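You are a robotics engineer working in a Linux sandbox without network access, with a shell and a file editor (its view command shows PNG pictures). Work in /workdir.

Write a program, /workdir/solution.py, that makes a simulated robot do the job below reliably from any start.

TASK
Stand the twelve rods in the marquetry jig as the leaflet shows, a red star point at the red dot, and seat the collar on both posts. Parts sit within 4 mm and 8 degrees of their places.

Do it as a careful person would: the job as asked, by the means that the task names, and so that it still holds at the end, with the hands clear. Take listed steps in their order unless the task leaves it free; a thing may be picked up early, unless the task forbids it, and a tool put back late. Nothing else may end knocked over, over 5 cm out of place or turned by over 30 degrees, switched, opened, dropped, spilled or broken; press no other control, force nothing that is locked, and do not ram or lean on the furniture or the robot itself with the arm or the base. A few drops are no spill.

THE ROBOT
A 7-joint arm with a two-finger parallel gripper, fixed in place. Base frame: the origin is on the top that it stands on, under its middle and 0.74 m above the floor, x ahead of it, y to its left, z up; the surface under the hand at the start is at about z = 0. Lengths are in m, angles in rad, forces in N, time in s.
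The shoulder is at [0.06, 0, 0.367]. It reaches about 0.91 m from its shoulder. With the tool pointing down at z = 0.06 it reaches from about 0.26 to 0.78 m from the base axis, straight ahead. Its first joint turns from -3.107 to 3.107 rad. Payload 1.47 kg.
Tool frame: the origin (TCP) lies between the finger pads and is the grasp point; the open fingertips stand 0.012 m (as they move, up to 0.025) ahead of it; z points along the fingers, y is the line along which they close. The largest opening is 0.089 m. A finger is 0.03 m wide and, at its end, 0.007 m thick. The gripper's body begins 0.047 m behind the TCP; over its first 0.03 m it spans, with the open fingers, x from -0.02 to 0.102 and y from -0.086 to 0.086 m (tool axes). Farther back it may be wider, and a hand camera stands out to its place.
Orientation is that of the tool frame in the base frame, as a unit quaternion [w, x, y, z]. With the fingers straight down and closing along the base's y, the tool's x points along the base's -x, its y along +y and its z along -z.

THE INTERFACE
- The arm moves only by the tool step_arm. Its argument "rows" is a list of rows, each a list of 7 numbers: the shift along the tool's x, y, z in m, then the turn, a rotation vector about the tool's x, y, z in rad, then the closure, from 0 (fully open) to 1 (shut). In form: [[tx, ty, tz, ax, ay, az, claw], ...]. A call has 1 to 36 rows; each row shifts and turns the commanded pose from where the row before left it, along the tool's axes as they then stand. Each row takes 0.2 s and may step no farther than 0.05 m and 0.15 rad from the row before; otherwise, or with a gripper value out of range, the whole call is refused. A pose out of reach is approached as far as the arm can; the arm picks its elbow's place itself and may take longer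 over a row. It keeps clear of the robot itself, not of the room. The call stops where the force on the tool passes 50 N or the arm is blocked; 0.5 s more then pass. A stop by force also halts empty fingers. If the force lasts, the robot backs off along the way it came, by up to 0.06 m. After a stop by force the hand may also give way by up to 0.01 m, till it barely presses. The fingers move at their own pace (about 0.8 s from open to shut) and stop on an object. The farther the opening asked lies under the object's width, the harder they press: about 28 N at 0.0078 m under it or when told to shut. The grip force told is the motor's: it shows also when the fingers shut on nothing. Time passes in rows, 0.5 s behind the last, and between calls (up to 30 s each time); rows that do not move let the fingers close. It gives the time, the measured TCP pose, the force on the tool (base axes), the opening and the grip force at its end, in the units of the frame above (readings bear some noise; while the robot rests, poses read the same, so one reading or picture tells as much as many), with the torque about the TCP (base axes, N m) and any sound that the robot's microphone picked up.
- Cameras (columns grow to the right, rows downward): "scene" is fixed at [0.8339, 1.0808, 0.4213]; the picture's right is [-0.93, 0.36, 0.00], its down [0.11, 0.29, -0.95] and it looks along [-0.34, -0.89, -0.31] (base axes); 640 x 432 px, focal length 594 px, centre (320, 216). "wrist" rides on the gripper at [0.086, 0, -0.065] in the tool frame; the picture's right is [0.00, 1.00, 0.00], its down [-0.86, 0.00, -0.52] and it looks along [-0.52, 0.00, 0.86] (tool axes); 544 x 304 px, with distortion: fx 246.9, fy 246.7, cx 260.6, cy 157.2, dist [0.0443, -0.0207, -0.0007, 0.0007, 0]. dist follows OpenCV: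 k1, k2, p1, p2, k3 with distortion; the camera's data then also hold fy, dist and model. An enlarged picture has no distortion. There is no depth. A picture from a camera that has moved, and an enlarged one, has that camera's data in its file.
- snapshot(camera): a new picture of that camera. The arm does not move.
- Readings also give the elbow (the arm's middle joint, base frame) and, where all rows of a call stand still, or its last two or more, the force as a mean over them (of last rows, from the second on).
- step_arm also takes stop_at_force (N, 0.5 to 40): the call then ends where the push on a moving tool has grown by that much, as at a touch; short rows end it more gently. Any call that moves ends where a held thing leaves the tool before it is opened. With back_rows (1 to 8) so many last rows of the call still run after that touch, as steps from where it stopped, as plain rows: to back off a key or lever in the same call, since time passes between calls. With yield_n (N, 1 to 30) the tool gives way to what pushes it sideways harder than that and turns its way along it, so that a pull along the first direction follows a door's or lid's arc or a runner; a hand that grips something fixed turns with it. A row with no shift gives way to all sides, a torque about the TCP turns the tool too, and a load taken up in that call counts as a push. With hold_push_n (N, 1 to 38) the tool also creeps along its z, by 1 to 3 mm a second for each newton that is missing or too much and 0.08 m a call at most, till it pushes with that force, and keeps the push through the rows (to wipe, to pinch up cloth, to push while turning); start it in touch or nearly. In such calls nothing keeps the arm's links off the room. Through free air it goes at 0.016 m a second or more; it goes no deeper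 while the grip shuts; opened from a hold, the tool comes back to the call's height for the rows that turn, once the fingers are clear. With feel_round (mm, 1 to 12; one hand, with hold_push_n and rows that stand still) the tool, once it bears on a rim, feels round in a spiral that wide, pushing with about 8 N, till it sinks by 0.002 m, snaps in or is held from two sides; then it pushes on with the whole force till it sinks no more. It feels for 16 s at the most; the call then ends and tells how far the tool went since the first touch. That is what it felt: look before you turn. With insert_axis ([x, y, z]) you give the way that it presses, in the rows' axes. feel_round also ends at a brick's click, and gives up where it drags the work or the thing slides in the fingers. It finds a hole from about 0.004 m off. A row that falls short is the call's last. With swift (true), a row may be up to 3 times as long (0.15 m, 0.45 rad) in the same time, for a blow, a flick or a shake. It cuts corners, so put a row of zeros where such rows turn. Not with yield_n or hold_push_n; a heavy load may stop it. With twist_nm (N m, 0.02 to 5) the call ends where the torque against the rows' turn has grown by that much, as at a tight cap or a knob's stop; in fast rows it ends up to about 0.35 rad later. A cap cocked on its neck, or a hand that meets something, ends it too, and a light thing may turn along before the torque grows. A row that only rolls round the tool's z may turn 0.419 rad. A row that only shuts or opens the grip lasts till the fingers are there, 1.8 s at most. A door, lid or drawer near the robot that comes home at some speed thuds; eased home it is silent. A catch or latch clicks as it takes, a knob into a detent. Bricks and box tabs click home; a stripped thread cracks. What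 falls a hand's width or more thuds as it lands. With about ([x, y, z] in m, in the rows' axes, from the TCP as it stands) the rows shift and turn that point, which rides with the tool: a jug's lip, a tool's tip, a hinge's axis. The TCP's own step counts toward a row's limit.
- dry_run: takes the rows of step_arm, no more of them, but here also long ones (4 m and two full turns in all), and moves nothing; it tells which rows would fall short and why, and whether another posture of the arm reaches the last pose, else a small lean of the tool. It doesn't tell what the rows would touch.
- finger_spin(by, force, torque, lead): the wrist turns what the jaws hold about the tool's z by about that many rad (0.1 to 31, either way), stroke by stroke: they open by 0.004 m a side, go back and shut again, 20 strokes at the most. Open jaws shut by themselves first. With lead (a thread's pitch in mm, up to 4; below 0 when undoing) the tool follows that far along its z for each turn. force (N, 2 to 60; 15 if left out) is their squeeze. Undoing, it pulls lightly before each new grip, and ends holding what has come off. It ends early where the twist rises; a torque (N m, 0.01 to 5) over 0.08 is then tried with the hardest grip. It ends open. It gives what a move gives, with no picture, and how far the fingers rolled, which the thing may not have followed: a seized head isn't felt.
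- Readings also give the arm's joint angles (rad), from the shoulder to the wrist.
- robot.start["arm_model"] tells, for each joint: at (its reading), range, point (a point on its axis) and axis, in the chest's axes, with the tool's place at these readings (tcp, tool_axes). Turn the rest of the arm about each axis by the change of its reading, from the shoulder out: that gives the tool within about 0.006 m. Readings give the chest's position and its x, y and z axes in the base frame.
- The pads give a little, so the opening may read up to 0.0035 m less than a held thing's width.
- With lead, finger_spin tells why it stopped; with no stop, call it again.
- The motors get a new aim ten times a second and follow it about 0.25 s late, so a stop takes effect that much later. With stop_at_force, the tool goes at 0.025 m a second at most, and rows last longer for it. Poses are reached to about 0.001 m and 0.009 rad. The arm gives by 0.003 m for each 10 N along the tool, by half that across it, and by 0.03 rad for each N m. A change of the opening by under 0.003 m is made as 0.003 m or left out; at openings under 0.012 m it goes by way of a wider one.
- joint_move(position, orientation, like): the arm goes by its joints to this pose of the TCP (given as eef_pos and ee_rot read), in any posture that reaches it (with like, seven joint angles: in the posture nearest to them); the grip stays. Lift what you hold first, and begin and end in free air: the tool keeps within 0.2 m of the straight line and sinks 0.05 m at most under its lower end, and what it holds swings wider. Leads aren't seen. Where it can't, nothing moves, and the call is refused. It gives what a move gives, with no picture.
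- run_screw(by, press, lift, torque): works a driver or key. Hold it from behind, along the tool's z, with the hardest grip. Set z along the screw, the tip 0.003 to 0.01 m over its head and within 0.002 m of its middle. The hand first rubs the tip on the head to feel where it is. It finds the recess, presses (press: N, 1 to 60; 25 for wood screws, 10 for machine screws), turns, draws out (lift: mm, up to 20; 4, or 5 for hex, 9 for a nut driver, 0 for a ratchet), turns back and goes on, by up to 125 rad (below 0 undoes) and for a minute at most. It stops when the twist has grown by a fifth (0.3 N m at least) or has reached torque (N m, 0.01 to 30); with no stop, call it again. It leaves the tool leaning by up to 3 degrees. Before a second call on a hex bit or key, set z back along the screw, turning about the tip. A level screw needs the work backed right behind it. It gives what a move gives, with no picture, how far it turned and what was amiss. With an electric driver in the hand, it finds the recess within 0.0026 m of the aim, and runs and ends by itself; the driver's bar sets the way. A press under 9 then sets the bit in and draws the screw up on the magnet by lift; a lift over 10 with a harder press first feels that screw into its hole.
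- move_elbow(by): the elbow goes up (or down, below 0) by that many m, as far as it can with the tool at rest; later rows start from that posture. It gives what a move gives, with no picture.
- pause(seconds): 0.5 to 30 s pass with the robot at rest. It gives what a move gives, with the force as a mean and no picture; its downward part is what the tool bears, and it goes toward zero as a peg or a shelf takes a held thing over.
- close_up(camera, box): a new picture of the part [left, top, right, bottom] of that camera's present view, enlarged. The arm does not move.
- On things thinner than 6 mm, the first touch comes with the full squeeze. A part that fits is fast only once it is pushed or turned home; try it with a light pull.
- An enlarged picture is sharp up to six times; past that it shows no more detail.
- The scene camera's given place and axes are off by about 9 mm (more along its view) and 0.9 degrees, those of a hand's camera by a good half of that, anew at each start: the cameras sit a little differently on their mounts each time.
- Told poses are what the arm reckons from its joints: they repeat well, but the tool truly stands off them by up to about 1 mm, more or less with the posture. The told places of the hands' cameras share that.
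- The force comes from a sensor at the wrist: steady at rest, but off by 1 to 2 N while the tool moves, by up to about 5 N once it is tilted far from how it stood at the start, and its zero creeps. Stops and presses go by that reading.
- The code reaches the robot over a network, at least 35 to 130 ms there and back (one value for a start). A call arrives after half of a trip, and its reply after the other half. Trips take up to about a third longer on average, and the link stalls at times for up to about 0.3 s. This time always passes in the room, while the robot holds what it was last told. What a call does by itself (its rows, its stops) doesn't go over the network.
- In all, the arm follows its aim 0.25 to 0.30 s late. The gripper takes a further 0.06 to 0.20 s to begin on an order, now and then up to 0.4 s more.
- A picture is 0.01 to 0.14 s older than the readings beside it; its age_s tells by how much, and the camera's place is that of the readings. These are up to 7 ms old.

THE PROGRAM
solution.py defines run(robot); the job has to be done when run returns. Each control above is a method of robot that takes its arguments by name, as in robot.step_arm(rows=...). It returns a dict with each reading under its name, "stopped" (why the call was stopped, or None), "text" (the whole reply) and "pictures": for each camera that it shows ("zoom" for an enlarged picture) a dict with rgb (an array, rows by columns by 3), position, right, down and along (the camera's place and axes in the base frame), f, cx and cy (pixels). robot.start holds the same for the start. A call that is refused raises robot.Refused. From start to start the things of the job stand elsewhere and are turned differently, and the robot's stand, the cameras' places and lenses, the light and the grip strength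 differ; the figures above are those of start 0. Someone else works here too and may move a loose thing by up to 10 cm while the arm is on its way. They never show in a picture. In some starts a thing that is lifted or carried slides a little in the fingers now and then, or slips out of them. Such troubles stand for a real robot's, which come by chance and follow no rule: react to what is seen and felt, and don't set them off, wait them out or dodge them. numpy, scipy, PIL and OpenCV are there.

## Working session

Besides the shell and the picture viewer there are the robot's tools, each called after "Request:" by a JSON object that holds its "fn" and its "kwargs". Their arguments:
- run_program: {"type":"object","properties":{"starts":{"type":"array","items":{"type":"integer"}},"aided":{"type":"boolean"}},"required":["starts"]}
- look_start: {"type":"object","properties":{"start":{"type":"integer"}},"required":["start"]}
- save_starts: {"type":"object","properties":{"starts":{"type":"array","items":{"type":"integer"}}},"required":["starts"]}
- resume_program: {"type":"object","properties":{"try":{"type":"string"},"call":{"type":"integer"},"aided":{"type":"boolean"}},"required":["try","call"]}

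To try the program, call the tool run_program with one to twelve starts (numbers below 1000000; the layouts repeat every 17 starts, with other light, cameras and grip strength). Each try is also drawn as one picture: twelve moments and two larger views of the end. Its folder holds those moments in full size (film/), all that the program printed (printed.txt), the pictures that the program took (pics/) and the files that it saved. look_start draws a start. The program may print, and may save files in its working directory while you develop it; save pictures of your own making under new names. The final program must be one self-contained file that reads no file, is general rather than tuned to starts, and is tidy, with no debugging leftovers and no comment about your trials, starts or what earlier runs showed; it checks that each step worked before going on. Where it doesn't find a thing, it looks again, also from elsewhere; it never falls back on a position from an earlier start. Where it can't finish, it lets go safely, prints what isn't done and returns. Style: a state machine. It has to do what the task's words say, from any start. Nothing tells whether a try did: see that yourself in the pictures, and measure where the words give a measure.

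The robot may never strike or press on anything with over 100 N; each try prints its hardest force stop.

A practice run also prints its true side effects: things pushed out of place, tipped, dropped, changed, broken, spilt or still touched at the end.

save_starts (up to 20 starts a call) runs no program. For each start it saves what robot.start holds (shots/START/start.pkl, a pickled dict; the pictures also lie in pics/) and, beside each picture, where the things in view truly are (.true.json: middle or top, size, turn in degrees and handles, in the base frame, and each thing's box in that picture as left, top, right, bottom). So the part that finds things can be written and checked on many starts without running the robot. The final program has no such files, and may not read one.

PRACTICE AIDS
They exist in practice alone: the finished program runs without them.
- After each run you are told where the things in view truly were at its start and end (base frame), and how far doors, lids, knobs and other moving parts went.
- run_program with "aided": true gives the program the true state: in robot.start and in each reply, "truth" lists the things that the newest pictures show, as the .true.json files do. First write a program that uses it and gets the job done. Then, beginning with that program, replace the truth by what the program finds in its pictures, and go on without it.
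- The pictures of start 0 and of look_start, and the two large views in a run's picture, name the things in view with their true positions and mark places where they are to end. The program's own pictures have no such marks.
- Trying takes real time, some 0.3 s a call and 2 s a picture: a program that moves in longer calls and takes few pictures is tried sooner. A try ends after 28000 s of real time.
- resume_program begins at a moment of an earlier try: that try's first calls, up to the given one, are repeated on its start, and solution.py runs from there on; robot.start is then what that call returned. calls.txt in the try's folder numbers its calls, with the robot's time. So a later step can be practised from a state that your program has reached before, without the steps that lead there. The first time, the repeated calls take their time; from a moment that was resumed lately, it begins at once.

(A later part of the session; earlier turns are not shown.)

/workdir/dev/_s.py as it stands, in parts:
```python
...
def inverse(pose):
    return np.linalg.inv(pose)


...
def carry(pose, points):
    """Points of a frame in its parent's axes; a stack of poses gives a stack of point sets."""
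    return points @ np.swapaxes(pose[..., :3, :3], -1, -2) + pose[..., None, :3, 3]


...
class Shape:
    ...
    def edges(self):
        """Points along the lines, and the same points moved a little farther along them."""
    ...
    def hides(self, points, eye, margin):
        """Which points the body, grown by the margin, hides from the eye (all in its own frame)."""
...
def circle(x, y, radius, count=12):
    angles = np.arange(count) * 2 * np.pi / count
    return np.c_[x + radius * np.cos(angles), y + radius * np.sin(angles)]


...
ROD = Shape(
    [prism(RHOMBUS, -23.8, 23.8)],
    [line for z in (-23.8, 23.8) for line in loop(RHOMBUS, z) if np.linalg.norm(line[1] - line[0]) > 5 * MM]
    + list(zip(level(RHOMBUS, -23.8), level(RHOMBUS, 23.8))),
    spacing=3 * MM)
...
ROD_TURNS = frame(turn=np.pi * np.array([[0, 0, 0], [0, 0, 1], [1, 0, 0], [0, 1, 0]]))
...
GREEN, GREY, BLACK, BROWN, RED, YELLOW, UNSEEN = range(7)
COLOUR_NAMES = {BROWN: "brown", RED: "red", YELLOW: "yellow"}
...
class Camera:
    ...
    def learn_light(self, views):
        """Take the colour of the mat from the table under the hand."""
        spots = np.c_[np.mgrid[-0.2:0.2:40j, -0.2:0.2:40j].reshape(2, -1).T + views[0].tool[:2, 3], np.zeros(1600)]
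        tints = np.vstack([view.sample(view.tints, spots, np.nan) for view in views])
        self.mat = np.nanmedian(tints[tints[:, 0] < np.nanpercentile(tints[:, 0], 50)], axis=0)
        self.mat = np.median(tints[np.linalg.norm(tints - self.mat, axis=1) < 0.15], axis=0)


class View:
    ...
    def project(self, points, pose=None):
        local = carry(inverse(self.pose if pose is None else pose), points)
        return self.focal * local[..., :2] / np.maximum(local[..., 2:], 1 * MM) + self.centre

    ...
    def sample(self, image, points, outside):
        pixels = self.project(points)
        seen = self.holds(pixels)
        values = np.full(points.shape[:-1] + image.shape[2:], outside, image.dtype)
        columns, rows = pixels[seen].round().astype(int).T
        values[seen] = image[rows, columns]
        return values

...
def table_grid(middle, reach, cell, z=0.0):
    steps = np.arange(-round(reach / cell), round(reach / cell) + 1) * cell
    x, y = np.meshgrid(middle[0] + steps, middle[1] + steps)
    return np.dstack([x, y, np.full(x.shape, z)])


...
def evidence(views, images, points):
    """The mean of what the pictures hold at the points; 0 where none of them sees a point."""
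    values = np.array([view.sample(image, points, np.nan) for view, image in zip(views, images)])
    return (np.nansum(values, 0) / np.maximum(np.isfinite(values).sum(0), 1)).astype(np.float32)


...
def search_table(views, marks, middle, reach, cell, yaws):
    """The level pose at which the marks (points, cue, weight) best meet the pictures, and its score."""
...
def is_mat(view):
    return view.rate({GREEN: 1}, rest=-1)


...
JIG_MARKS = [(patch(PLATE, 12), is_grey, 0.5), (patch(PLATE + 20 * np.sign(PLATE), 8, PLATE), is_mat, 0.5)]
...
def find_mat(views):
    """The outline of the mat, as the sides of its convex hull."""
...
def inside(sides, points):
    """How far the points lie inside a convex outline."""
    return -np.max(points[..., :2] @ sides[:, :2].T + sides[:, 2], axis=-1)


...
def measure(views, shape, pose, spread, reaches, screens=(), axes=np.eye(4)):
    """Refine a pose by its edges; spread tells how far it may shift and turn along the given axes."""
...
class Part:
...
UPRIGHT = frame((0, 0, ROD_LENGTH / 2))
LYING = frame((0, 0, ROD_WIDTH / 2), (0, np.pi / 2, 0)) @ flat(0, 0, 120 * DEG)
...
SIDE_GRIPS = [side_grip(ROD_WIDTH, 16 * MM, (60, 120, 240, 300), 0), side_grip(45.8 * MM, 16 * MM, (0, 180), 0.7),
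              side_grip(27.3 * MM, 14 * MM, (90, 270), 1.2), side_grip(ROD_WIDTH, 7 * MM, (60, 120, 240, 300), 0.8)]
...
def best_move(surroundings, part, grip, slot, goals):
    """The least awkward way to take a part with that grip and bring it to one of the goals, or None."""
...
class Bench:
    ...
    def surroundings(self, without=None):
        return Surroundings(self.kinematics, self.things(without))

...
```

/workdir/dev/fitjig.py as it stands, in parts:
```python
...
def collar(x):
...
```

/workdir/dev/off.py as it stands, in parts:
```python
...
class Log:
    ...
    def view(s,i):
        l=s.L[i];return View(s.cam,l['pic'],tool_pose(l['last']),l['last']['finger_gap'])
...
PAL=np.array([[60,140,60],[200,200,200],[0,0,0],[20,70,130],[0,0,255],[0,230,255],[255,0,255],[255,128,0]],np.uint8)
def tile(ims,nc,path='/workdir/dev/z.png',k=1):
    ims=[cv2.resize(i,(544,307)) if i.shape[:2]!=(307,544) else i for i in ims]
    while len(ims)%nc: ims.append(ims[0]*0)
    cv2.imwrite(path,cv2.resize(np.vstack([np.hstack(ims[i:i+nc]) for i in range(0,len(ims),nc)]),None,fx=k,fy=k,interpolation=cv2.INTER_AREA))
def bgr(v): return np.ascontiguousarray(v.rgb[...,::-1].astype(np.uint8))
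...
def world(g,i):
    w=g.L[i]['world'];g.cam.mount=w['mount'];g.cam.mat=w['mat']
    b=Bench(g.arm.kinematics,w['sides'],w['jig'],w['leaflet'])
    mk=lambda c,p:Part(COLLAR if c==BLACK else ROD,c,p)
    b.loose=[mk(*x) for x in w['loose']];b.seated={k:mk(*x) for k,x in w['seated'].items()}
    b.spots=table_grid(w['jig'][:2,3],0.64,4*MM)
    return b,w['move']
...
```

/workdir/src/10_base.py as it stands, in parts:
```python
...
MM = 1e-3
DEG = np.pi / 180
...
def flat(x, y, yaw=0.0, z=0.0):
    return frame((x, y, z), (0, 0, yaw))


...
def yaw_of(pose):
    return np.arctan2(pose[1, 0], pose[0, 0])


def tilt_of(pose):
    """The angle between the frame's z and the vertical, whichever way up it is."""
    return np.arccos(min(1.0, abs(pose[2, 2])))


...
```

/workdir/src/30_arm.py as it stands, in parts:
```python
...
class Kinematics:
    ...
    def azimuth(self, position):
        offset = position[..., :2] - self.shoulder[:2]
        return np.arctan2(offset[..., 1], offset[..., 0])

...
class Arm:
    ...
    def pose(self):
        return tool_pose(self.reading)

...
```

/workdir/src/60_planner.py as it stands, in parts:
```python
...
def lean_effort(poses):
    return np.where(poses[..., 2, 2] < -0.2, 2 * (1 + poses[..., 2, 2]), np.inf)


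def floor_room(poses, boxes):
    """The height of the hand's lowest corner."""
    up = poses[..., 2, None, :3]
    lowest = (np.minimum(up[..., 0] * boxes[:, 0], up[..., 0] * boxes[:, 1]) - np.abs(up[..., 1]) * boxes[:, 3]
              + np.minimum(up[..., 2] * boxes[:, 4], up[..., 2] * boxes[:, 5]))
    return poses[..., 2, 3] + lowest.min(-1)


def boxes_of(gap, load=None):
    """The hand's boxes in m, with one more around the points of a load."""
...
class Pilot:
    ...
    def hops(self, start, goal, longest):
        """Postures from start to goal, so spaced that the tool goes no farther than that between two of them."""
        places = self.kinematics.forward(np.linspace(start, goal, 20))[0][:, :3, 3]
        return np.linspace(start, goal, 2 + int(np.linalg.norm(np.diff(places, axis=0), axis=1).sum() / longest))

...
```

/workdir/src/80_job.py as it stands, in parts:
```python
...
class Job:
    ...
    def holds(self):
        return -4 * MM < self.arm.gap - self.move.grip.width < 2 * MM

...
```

View /workdir/dev/z.png

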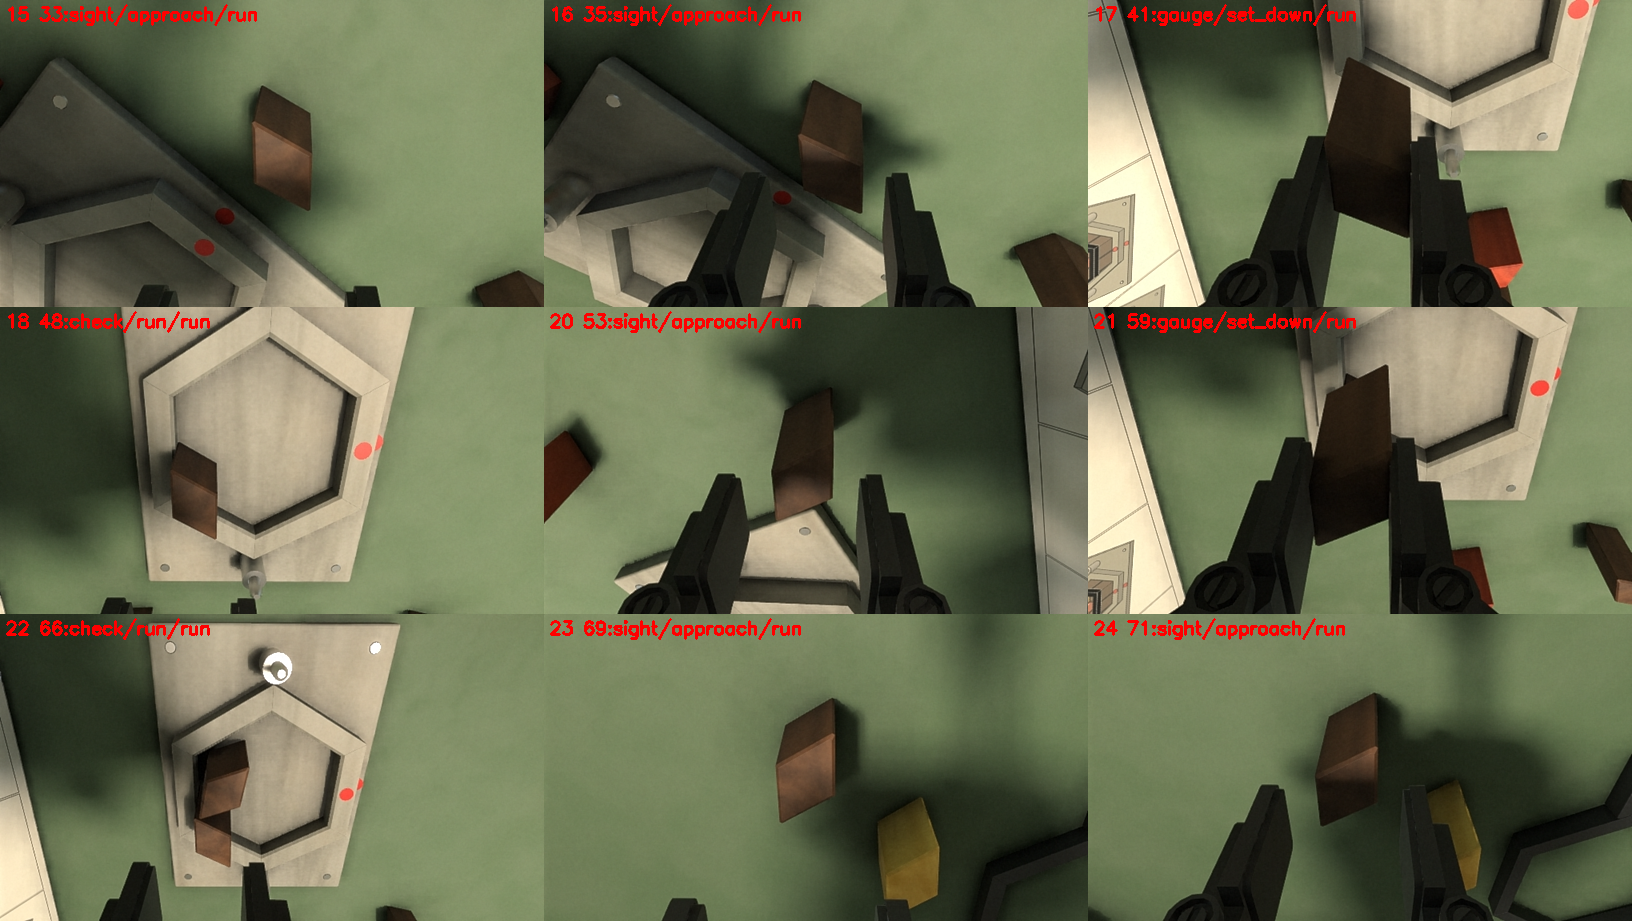

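```bash
cd /workdir && rm runs/015_start4/log.pkl && cat > dev/pm.py <<'E'
import cv2,numpy as np,sys
ims=[]
for n in eval(sys.argv[2]):
    im=cv2.resize(cv2.imread(f'runs/{sys.argv[1]}/pics/{n:03d}_zoom.png'),(544,307),interpolation=cv2.INTER_AREA);cv2.putText(im,str(n),(5,20),0,0.6,(0,0,255),2);ims.append(im)
nc=int(sys.argv[3])
while len(ims)%nc: ims.append(ims[0]*0)
cv2.imwrite('dev/z.png',np.vstack([np.hstack(ims[i:i+nc]) for i in range(0,len(ims),nc)]))
E
ls runs/015_start4/pics | grep -E "^169[0-6]" | grep png | tr '\n' ' '; python3 dev/pm.py 015_start4 "[166,426,5927,5941,16909,16935,16931,16960,16962]" 3; cat runs/015_start4/pics/16960_zoom.json
```

```text
16900_zoom.png 16905_zoom.png 16907_zoom.png 16915_zoom.png 16917_zoom.png 16922_zoom.png 16924_zoom.png 1692_zoom.png 16932_zoom.png 16934_zoom.png 16939_zoom.png 16941_zoom.png 16949_zoom.png 1694_zoom.png 16951_zoom.png 16956_zoom.png 16958_zoom.png 16966_zoom.png 16968_zoom.png [ WARN:0@0.021] global loadsave.cpp:275 findDecoder imread_('runs/015_start4/pics/166_zoom.png'): can't open/read file: check file path/integrity
Traceback (most recent call last):
  File "/workdir/dev/pm.py", line 4, in <module>
    im=cv2.resize(cv2.imread(f'runs/{sys.argv[1]}/pics/{n:03d}_zoom.png'),(544,307),interpolation=cv2.INTER_AREA);cv2.putText(im,str(n),(5,20),0,0.6,(0,0,255),2);ims.append(im)
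cv2.error: OpenCV(4.12.0) /io/opencv/modules/imgproc/src/resize.cpp:4208: error: (-215:Assertion failed) !ssize.empty() in function 'resize'

cat: runs/015_start4/pics/16960_zoom.json: No such file or directory
```

View /workdir/dev/z.png

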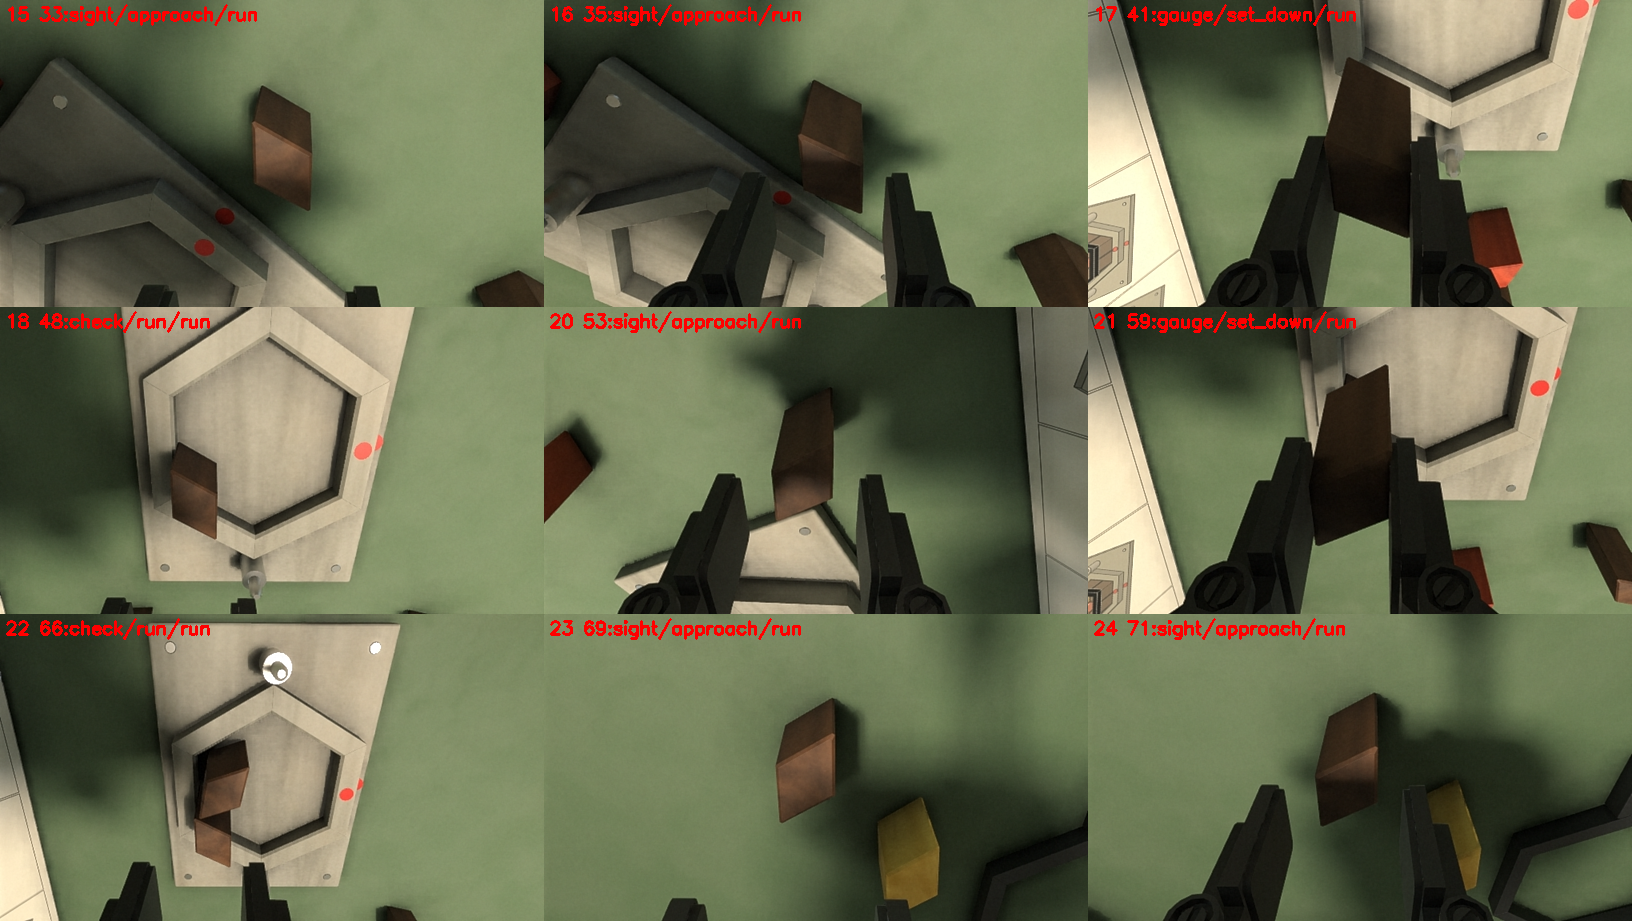

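```bash
cd /workdir && cat > dev/pm.py <<'E'
import cv2,numpy as np,sys,glob,os
F=sorted(glob.glob(f'runs/{sys.argv[1]}/pics/*_zoom.png'),key=lambda f:int(os.path.basename(f).split('_')[0]))
ims=[]
for n in eval(sys.argv[2]):
    im=cv2.resize(cv2.imread(F[n-1]),(544,307),interpolation=cv2.INTER_AREA);cv2.putText(im,str(n),(5,20),0,0.6,(0,0,255),2);ims.append(im)
nc=int(sys.argv[3])
while len(ims)%nc: ims.append(ims[0]*0)
cv2.imwrite('dev/z.png',np.vstack([np.hstack(ims[i:i+nc]) for i in range(0,len(ims),nc)]))
print('ok',len(F))
E
python3 dev/pm.py 015_start4 "[45,109,1417,1421,4040,4054]" 3
```

```text
ok 4350
```

View /workdir/dev/z.png

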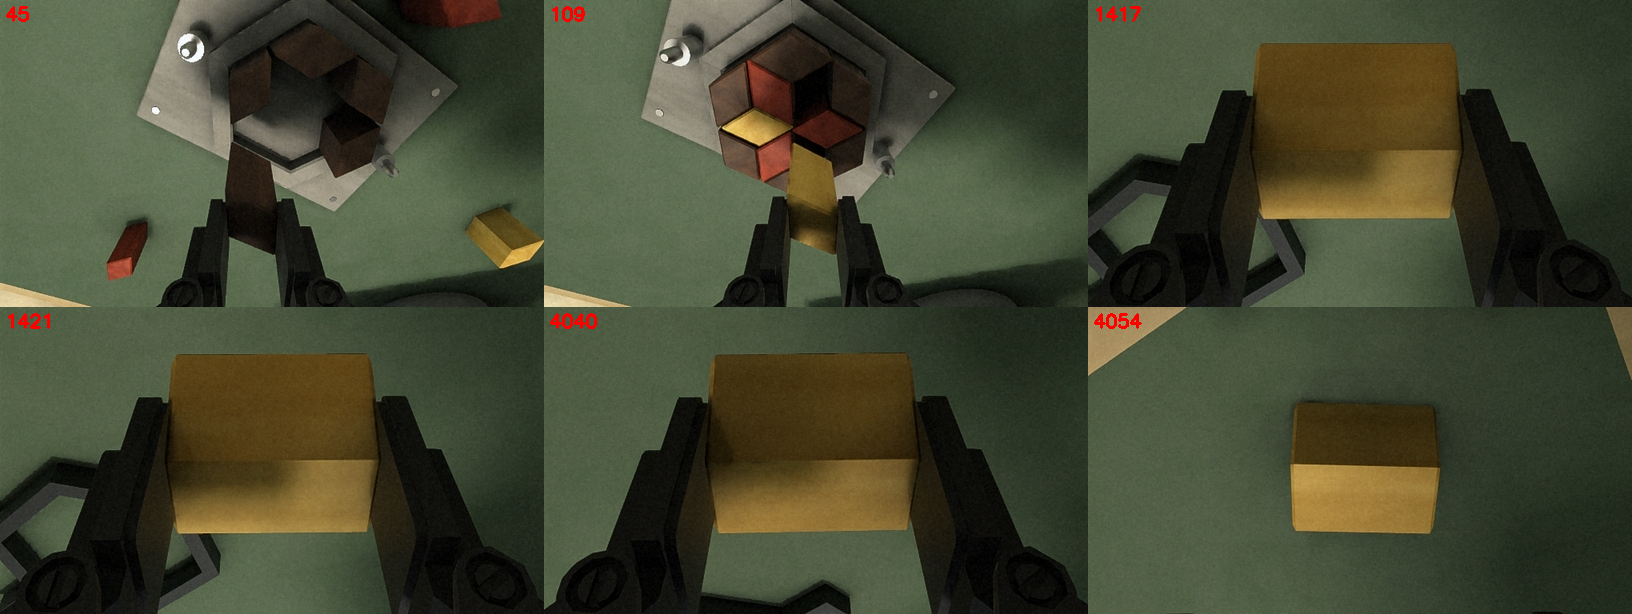

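View /workdir/runs/015_start4/film.png

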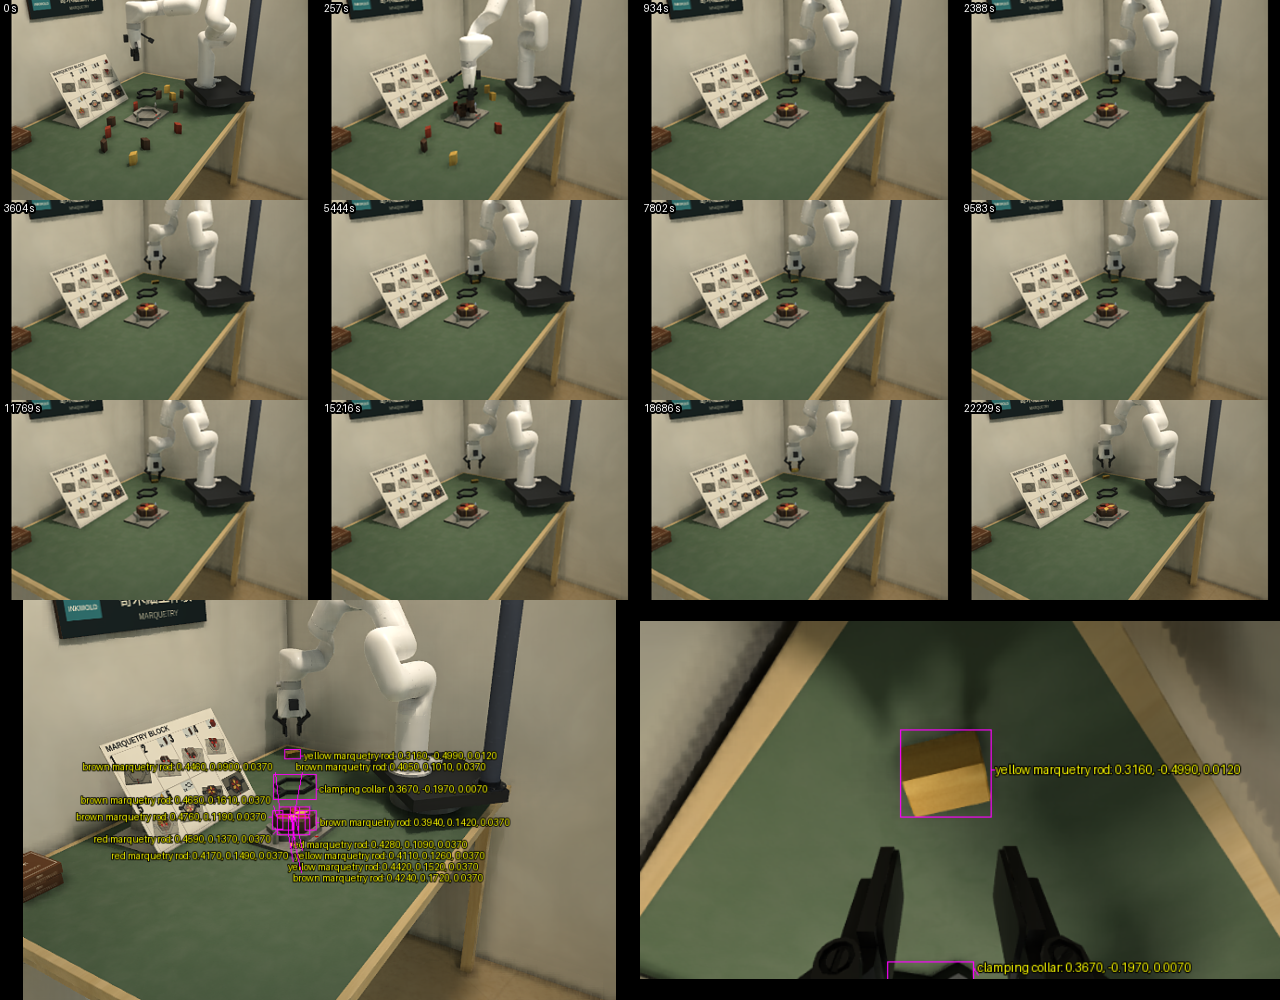

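```bash
cd /workdir
cat > dev/t10.py <<'E'
from off import *
g=Log('/workdir/runs/015_start3')
b,m=world(g,len(g.L)-1)
print([(c.colour,c.pose[:2,3].round(3)) for c in b.loose])
ims=[]
for i in [1,2,3,4,10,11,12,13,14]:
    v=g.view(i);q=v.project(np.array([[0.178,-0.107,0.025]]))[0]
    if v.holds(q):
        im=bgr(v);lab=PAL[v.labels];x,y=q.astype(int)
        f=lambda a:cv2.resize(cv2.getRectSubPix(a,(136,77),(float(x),float(y))),(544,307),interpolation=cv2.INTER_NEAREST)
        ims+=[f(im),f(lab)];print(i)
tile(ims,4,k=0.7)
E
cd dev && python3 t10.py
```

```text
[(5, array([0.609, 0.413])), (5, array([0.258, 0.235])), (4, array([0.581, 0.144])), (4, array([ 0.364, -0.016])), (4, array([0.367, 0.387])), (3, array([0.673, 0.333])), (3, array([0.338, 0.046])), (3, array([ 0.306, -0.062])), (3, array([0.552, 0.239])), (3, array([0.564, 0.346])), (3, array([ 0.225, -0.007])), (2, array([ 0.344, -0.18 ]))]
2
3
11
12
13
```

View /workdir/dev/z.png

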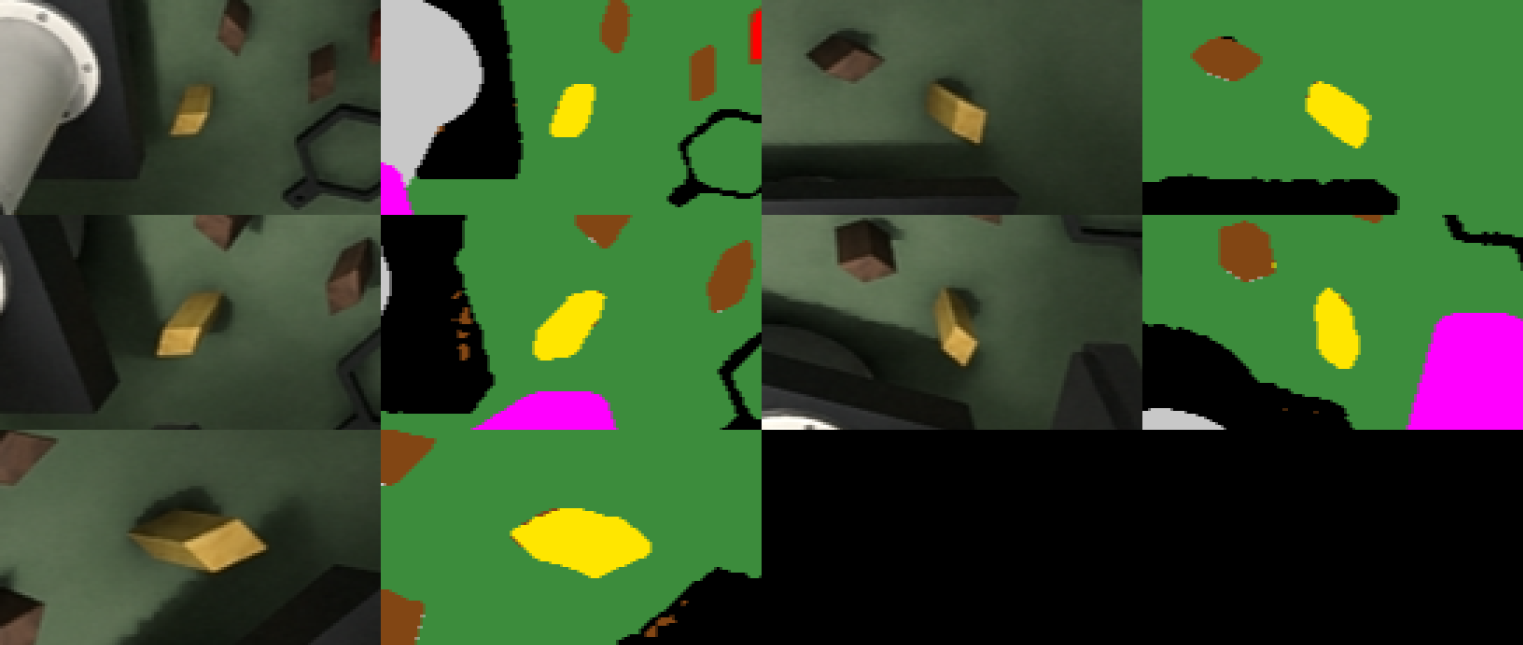

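```bash
cd /workdir && cat > dev/t11.py <<'E'
from off import *
ims=[]
for r in ['015_start3','015_start1','015_start2','013_start0','011_start5','011_start6','011_start13']:
    g=Log('/workdir/runs/'+r)
    V=[g.view(i) for i in range(1,5)];g.cam.learn_light(V)
    jig,_=search_table(V, JIG_MARKS, (0.2, 0), 0.7, 6 * MM, np.arange(0, 180, 5) * DEG)
    grid = table_grid((0.2, 0), 1.1, 0.005)
    miss=np.array([view.sample(view.tints, grid, np.nan) - view.camera.mat for view in V])
    seen=np.any(np.linalg.norm(miss,axis=-1)<0.08,axis=0)
    gre=evidence(V,[is_mat(v) for v in V],grid)
    sides=find_mat(V)
    im=np.dstack([seen*255,(gre>0)*255,(inside(sides,grid)>0)*200]).astype(np.uint8)
    cv2.circle(im,(180,220),4,(0,0,0),-1)
    ims.append(im[::-1]);print(r,inside(sides,np.array([0.178,-0.107])),yaw_of(jig)/DEG)
ims.append(ims[0]*0)
cv2.imwrite('z.png',np.vstack([np.hstack(ims[:4]),np.hstack(ims[4:])]))
E
cd dev && python3 t11.py
```

```text
015_start3 -0.022078182756879103 45.00000000000001
015_start1 0.07799999999999999 45.00000000000001
015_start2 0.1817067984997544 0.0
013_start0 0.09395752374083814 45.00000000000001
011_start5 0.08999382001254001 89.99999999999999
011_start6 0.19056504023798937 0.0
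011_start13 0.1228568859811679 0.0
```

View /workdir/dev/z.png

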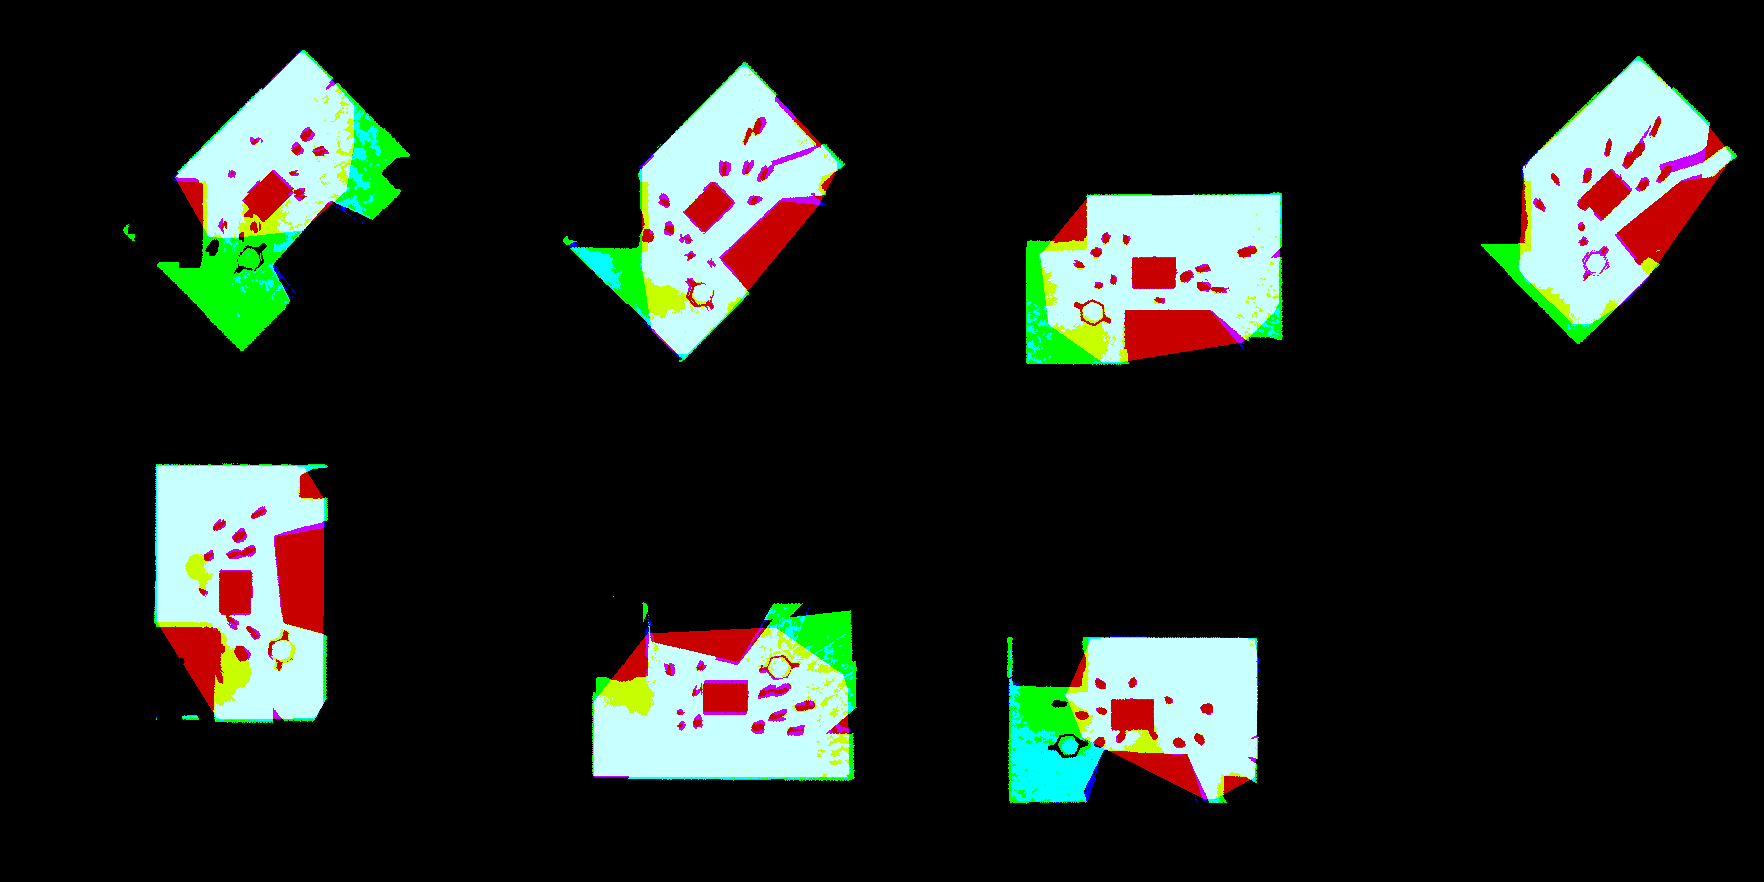

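```bash
cd /workdir && cat > dev/t12.py <<'E'
from off import *
g=Log('/workdir/runs/015_start3')
b,m=world(g,len(g.L)-1);b.loose=[]
K=b.kinematics
for pos in [(0.3,0.35),(0.275,-0.337)]:
  for yaw in range(0,360,30):
    p=Part(ROD,YELLOW,flat(*pos,K.azimuth(np.array(pos))+yaw*DEG)@LYING);S=b.surroundings(p)
    goals=np.array([flat(*pos,y*DEG)@s for y in range(0,360,45) for s in UPRIGHT@ROD_TURNS[::2]])
    out=[]
    t=time.time()
    for grip in SIDE_GRIPS:
        mv=best_move(S,p,grip,None,goals)
        out.append('-' if mv is None else f'{mv.effort:.1f}({tilt_of(mv.pick)/DEG:.0f}/{tilt_of(mv.release)/DEG:.0f})')
    print(pos,yaw,out,round(time.time()-t,1))
for grip in SIDE_GRIPS:
    picks=p.pose@grip.grasps;fr=floor_room(picks,boxes_of(grip.opening))
    ok=(fr>1e-3)&np.isfinite(lean_effort(picks))
    print(len(picks),ok.sum(),np.unique(np.round(np.arccos(np.abs(grip.grasps[ok][:,2,2]))/DEG)))
E
cd dev && python3 t12.py
```

```text
(0.3, 0.35) 0 ['-', '-', '-', '-'] 0.1
(0.3, 0.35) 30 ['-', '-', '-', '-'] 0.1
(0.3, 0.35) 60 ['-', '-', '-', '-'] 0.1
(0.3, 0.35) 90 ['-', '-', '-', '-'] 0.1
(0.3, 0.35) 120 ['-', '-', '-', '-'] 0.1
(0.3, 0.35) 150 ['-', '-', '-', '-'] 0.1
(0.3, 0.35) 180 ['-', '-', '-', '-'] 0.1
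(0.3, 0.35) 210 ['-', '-', '-', '-'] 0.1
(0.3, 0.35) 240 ['-', '-', '-', '-'] 0.1
(0.3, 0.35) 270 ['-', '-', '-', '-'] 0.1
(0.3, 0.35) 300 ['-', '-', '-', '-'] 0.1
(0.3, 0.35) 330 ['-', '-', '-', '-'] 0.1
(0.275, -0.337) 0 ['-', '-', '-', '-'] 0.1
(0.275, -0.337) 30 ['-', '-', '-', '-'] 0.1
(0.275, -0.337) 60 ['-', '-', '-', '-'] 0.1
(0.275, -0.337) 90 ['-', '-', '-', '-'] 0.1
(0.275, -0.337) 120 ['-', '-', '-', '-'] 0.1
(0.275, -0.337) 150 ['-', '-', '-', '-'] 0.1
(0.275, -0.337) 180 ['-', '-', '-', '-'] 0.1
(0.275, -0.337) 210 ['-', '-', '-', '-'] 0.1
(0.275, -0.337) 240 ['-', '-', '-', '-'] 0.1
(0.275, -0.337) 270 ['-', '-', '-', '-'] 0.1
(0.275, -0.337) 300 ['-', '-', '-', '-'] 0.1
(0.275, -0.337) 330 ['-', '-', '-', '-'] 0.1
1144 6 [90.]
572 0 []
572 0 []
1144 18 [75. 90.]
```

```bash
cd /workdir && grep -n "^\[318\]" -A16 runs/015_start4/printed.txt | cut -c1-150; python3 dev/pm.py 015_start4 "[85,86,88,90,91,82]" 3
```

```text
104:[318] t=456 slot 9 yellow at [ 0.243 -0.185  0.025] tilt 0 -> [0.443 0.155 0.037] w 24/40 lean 0/0 effort 3.9
105-   [322|83] sight sup 0.87 truth-own [-1.6  0.6  0. ] yaw -0.7 tilt 0
106-   [324|84] sight sup 0.90 truth-own [-1.6  0.2  0. ] yaw -0.6 tilt 0
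107-   [331|85] gauge sup 0.93 shift [ 0.3 -0.1 -0.2] turn [0.  0.1 0.1] gap 0.0234 truth-own [-1.2 -0.6 -0.9] yaw 0.8 tilt 0
108-   [333|86] gauge sup 0.72 shift [-0.6 -0.5  0.4] turn [0.3 2.4 0.7] gap 0.0234 truth-own [-1.5 -1.5 -0.6] yaw 0.6 tilt 0
109-   [335] step_arm stopped: stopped in row 5: the force on the tool changed by as much as was asked; the commanded pose now lies on the ro F [0.0, 
110-   [335] lowered False off [ 0.3 -0.2 34.9] F [0.0, -0.2, -0.1]
111-   [338|87] gauge sup 0.78 shift [-0.6  0.2  0.2] turn [0.3 0.5 0.1] gap 0.0234 truth-own [-1.  -2.5  0.5] yaw 1.7 tilt 3
112-   [340|88] gauge sup 0.81 shift [-0.4  0.1  0.5] turn [ 0.   0.3 -0.4] gap 0.0234 truth-own [-0.8 -2.3  0.5] yaw 1.2 tilt 3
113-   [342] step_arm stopped: stopped in row 5: the force on the tool changed by as much as was asked; the commanded pose now lies on the ro F [-0.1,
114-   [342] lowered False off [ 0.6  0.7 33.3] F [-0.1, -0.1, -0.4]
115-   [345|89] gauge sup 0.92 shift [-0.2  0.3  0.2] turn [ 0.2 -0.2  0.1] gap 0.0234 truth-own [-0.8 -2.1  0.9] yaw 0.9 tilt 4
116-   [347|90] gauge sup 0.86 shift [-0.2 -0.2  0.1] turn [ 0.3  0.2 -0.3] gap 0.0234 truth-own [-0.8 -2.4  1.3] yaw 0.6 tilt 3
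117-   [350] lowered True off [-0.1  0.2 -0. ] F [-0.3, 0.1, -0.2]
118-   [354|91] check truth-own [-0.5 -3.2 -0. ] yaw 1.7 tilt 0 off slot [-0.2  0. ] -1.0
119-[354] t=500 slot None yellow at [ 0.243 -0.055  0.025] tilt 0 -> [ 0.256 -0.368  0.025] w 24/40 lean 15/15 effort 0.1
120-   [358|92] sight sup 0.85 truth-own [-0.7 -0.   0. ] yaw 0.2 tilt 0
ok 4350
```

View /workdir/dev/z.png

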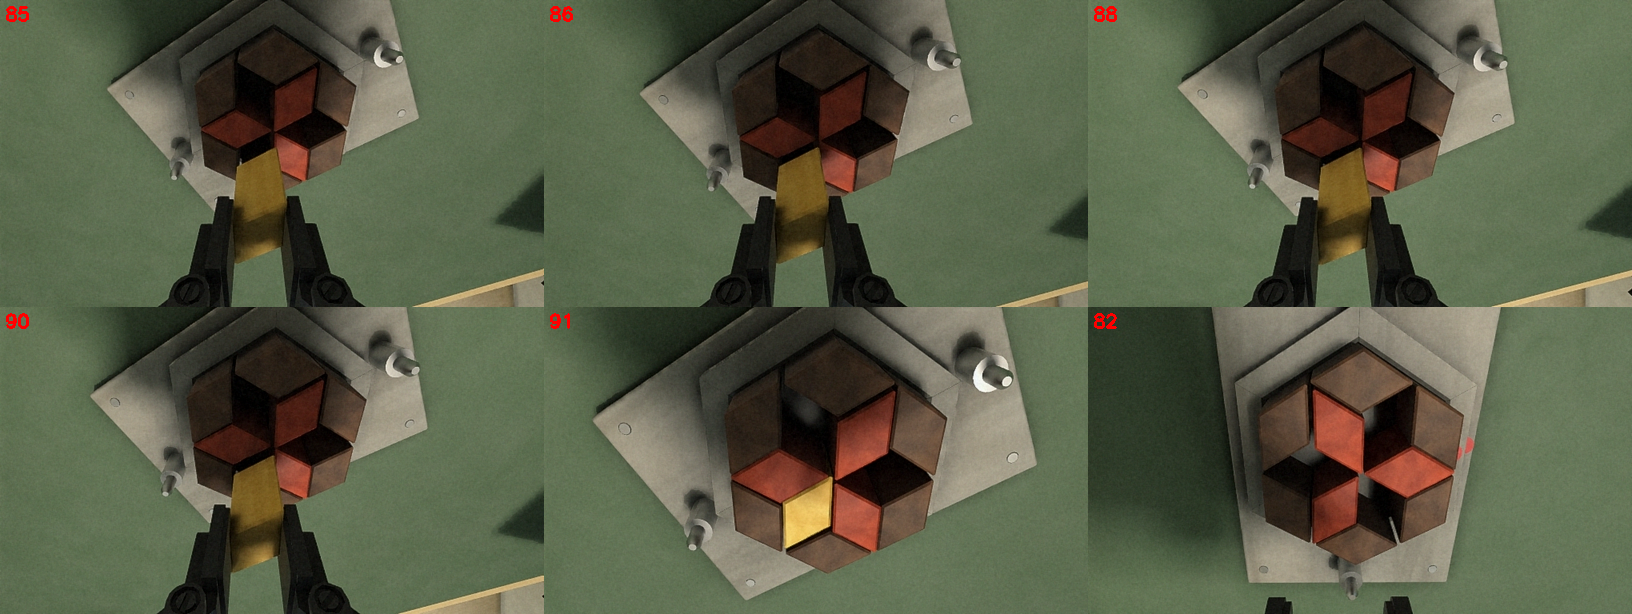

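```bash
cd /workdir && cat > dev/t13.py <<'E'
from off import *
import _s
def cases(runs):
    for r in runs:
        g=Log('/workdir/runs/'+r)
        for i,l in enumerate(g.L):
            if 'gauge' in l['tag'] and l.get('world') and l['world']['move']['colour']!=BLACK:
                b,m=world(g,i);v=g.view(i);pose=v.tool@inverse(m['grasp'])
                T=[t for t in l['truth'] or [] if COLOUR_NAMES[m['colour']] in t['name']]
                t=min(T,key=lambda t:np.linalg.norm(np.array(t['centre'])-pose[:3,3]))
                yield r,i,l['tag'],g,b,m,v,t
if __name__=='__main__':
    ims=[]
    for r,i,tag,g,b,m,v,t in cases(['015_start2']):
        if i in (22,61,62,81,99,100):
            pose=v.tool@inverse(m['grasp']);pose[2,3]=t['centre'][2]
            pose,s=measure([v],ROD,pose,np.array([2*MM,.5*MM,1*MM,.5*DEG,2*DEG,DEG]),(2,1,.7),axes=v.tool)
            q=v.project(carry(pose,ROD.corners));c=(q.min(0)+q.max(0))/2
            k=5;im=cv2.resize(np.clip(255*(v.rgb[...,::-1]/255)**0.6,0,255).astype(np.uint8),None,fx=k,fy=k,interpolation=cv2.INTER_CUBIC)
            P=ROD.edges[0][~ROD.hides(ROD.edges[0],(inverse(pose)@v.pose)[:3,3],-3e-4)]
            for p in v.project(carry(pose,P)): cv2.circle(im,tuple(((p+.5)*k).round().astype(int).tolist()),2,(255,255,0),-1)
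            ims.append(cv2.getRectSubPix(im,(360,760),tuple((c*k).tolist())));print(i,s,v.focal)
    cv2.imwrite('z.png',np.hstack(ims))
E
cd dev && python3 t13.py
```

```text
22 0.7222222222222222 286.2
62 0.7868852459016393 252.0
81 0.8166666666666667 252.0
99 0.8064516129032258 252.0
100 0.7903225806451613 256.1
```

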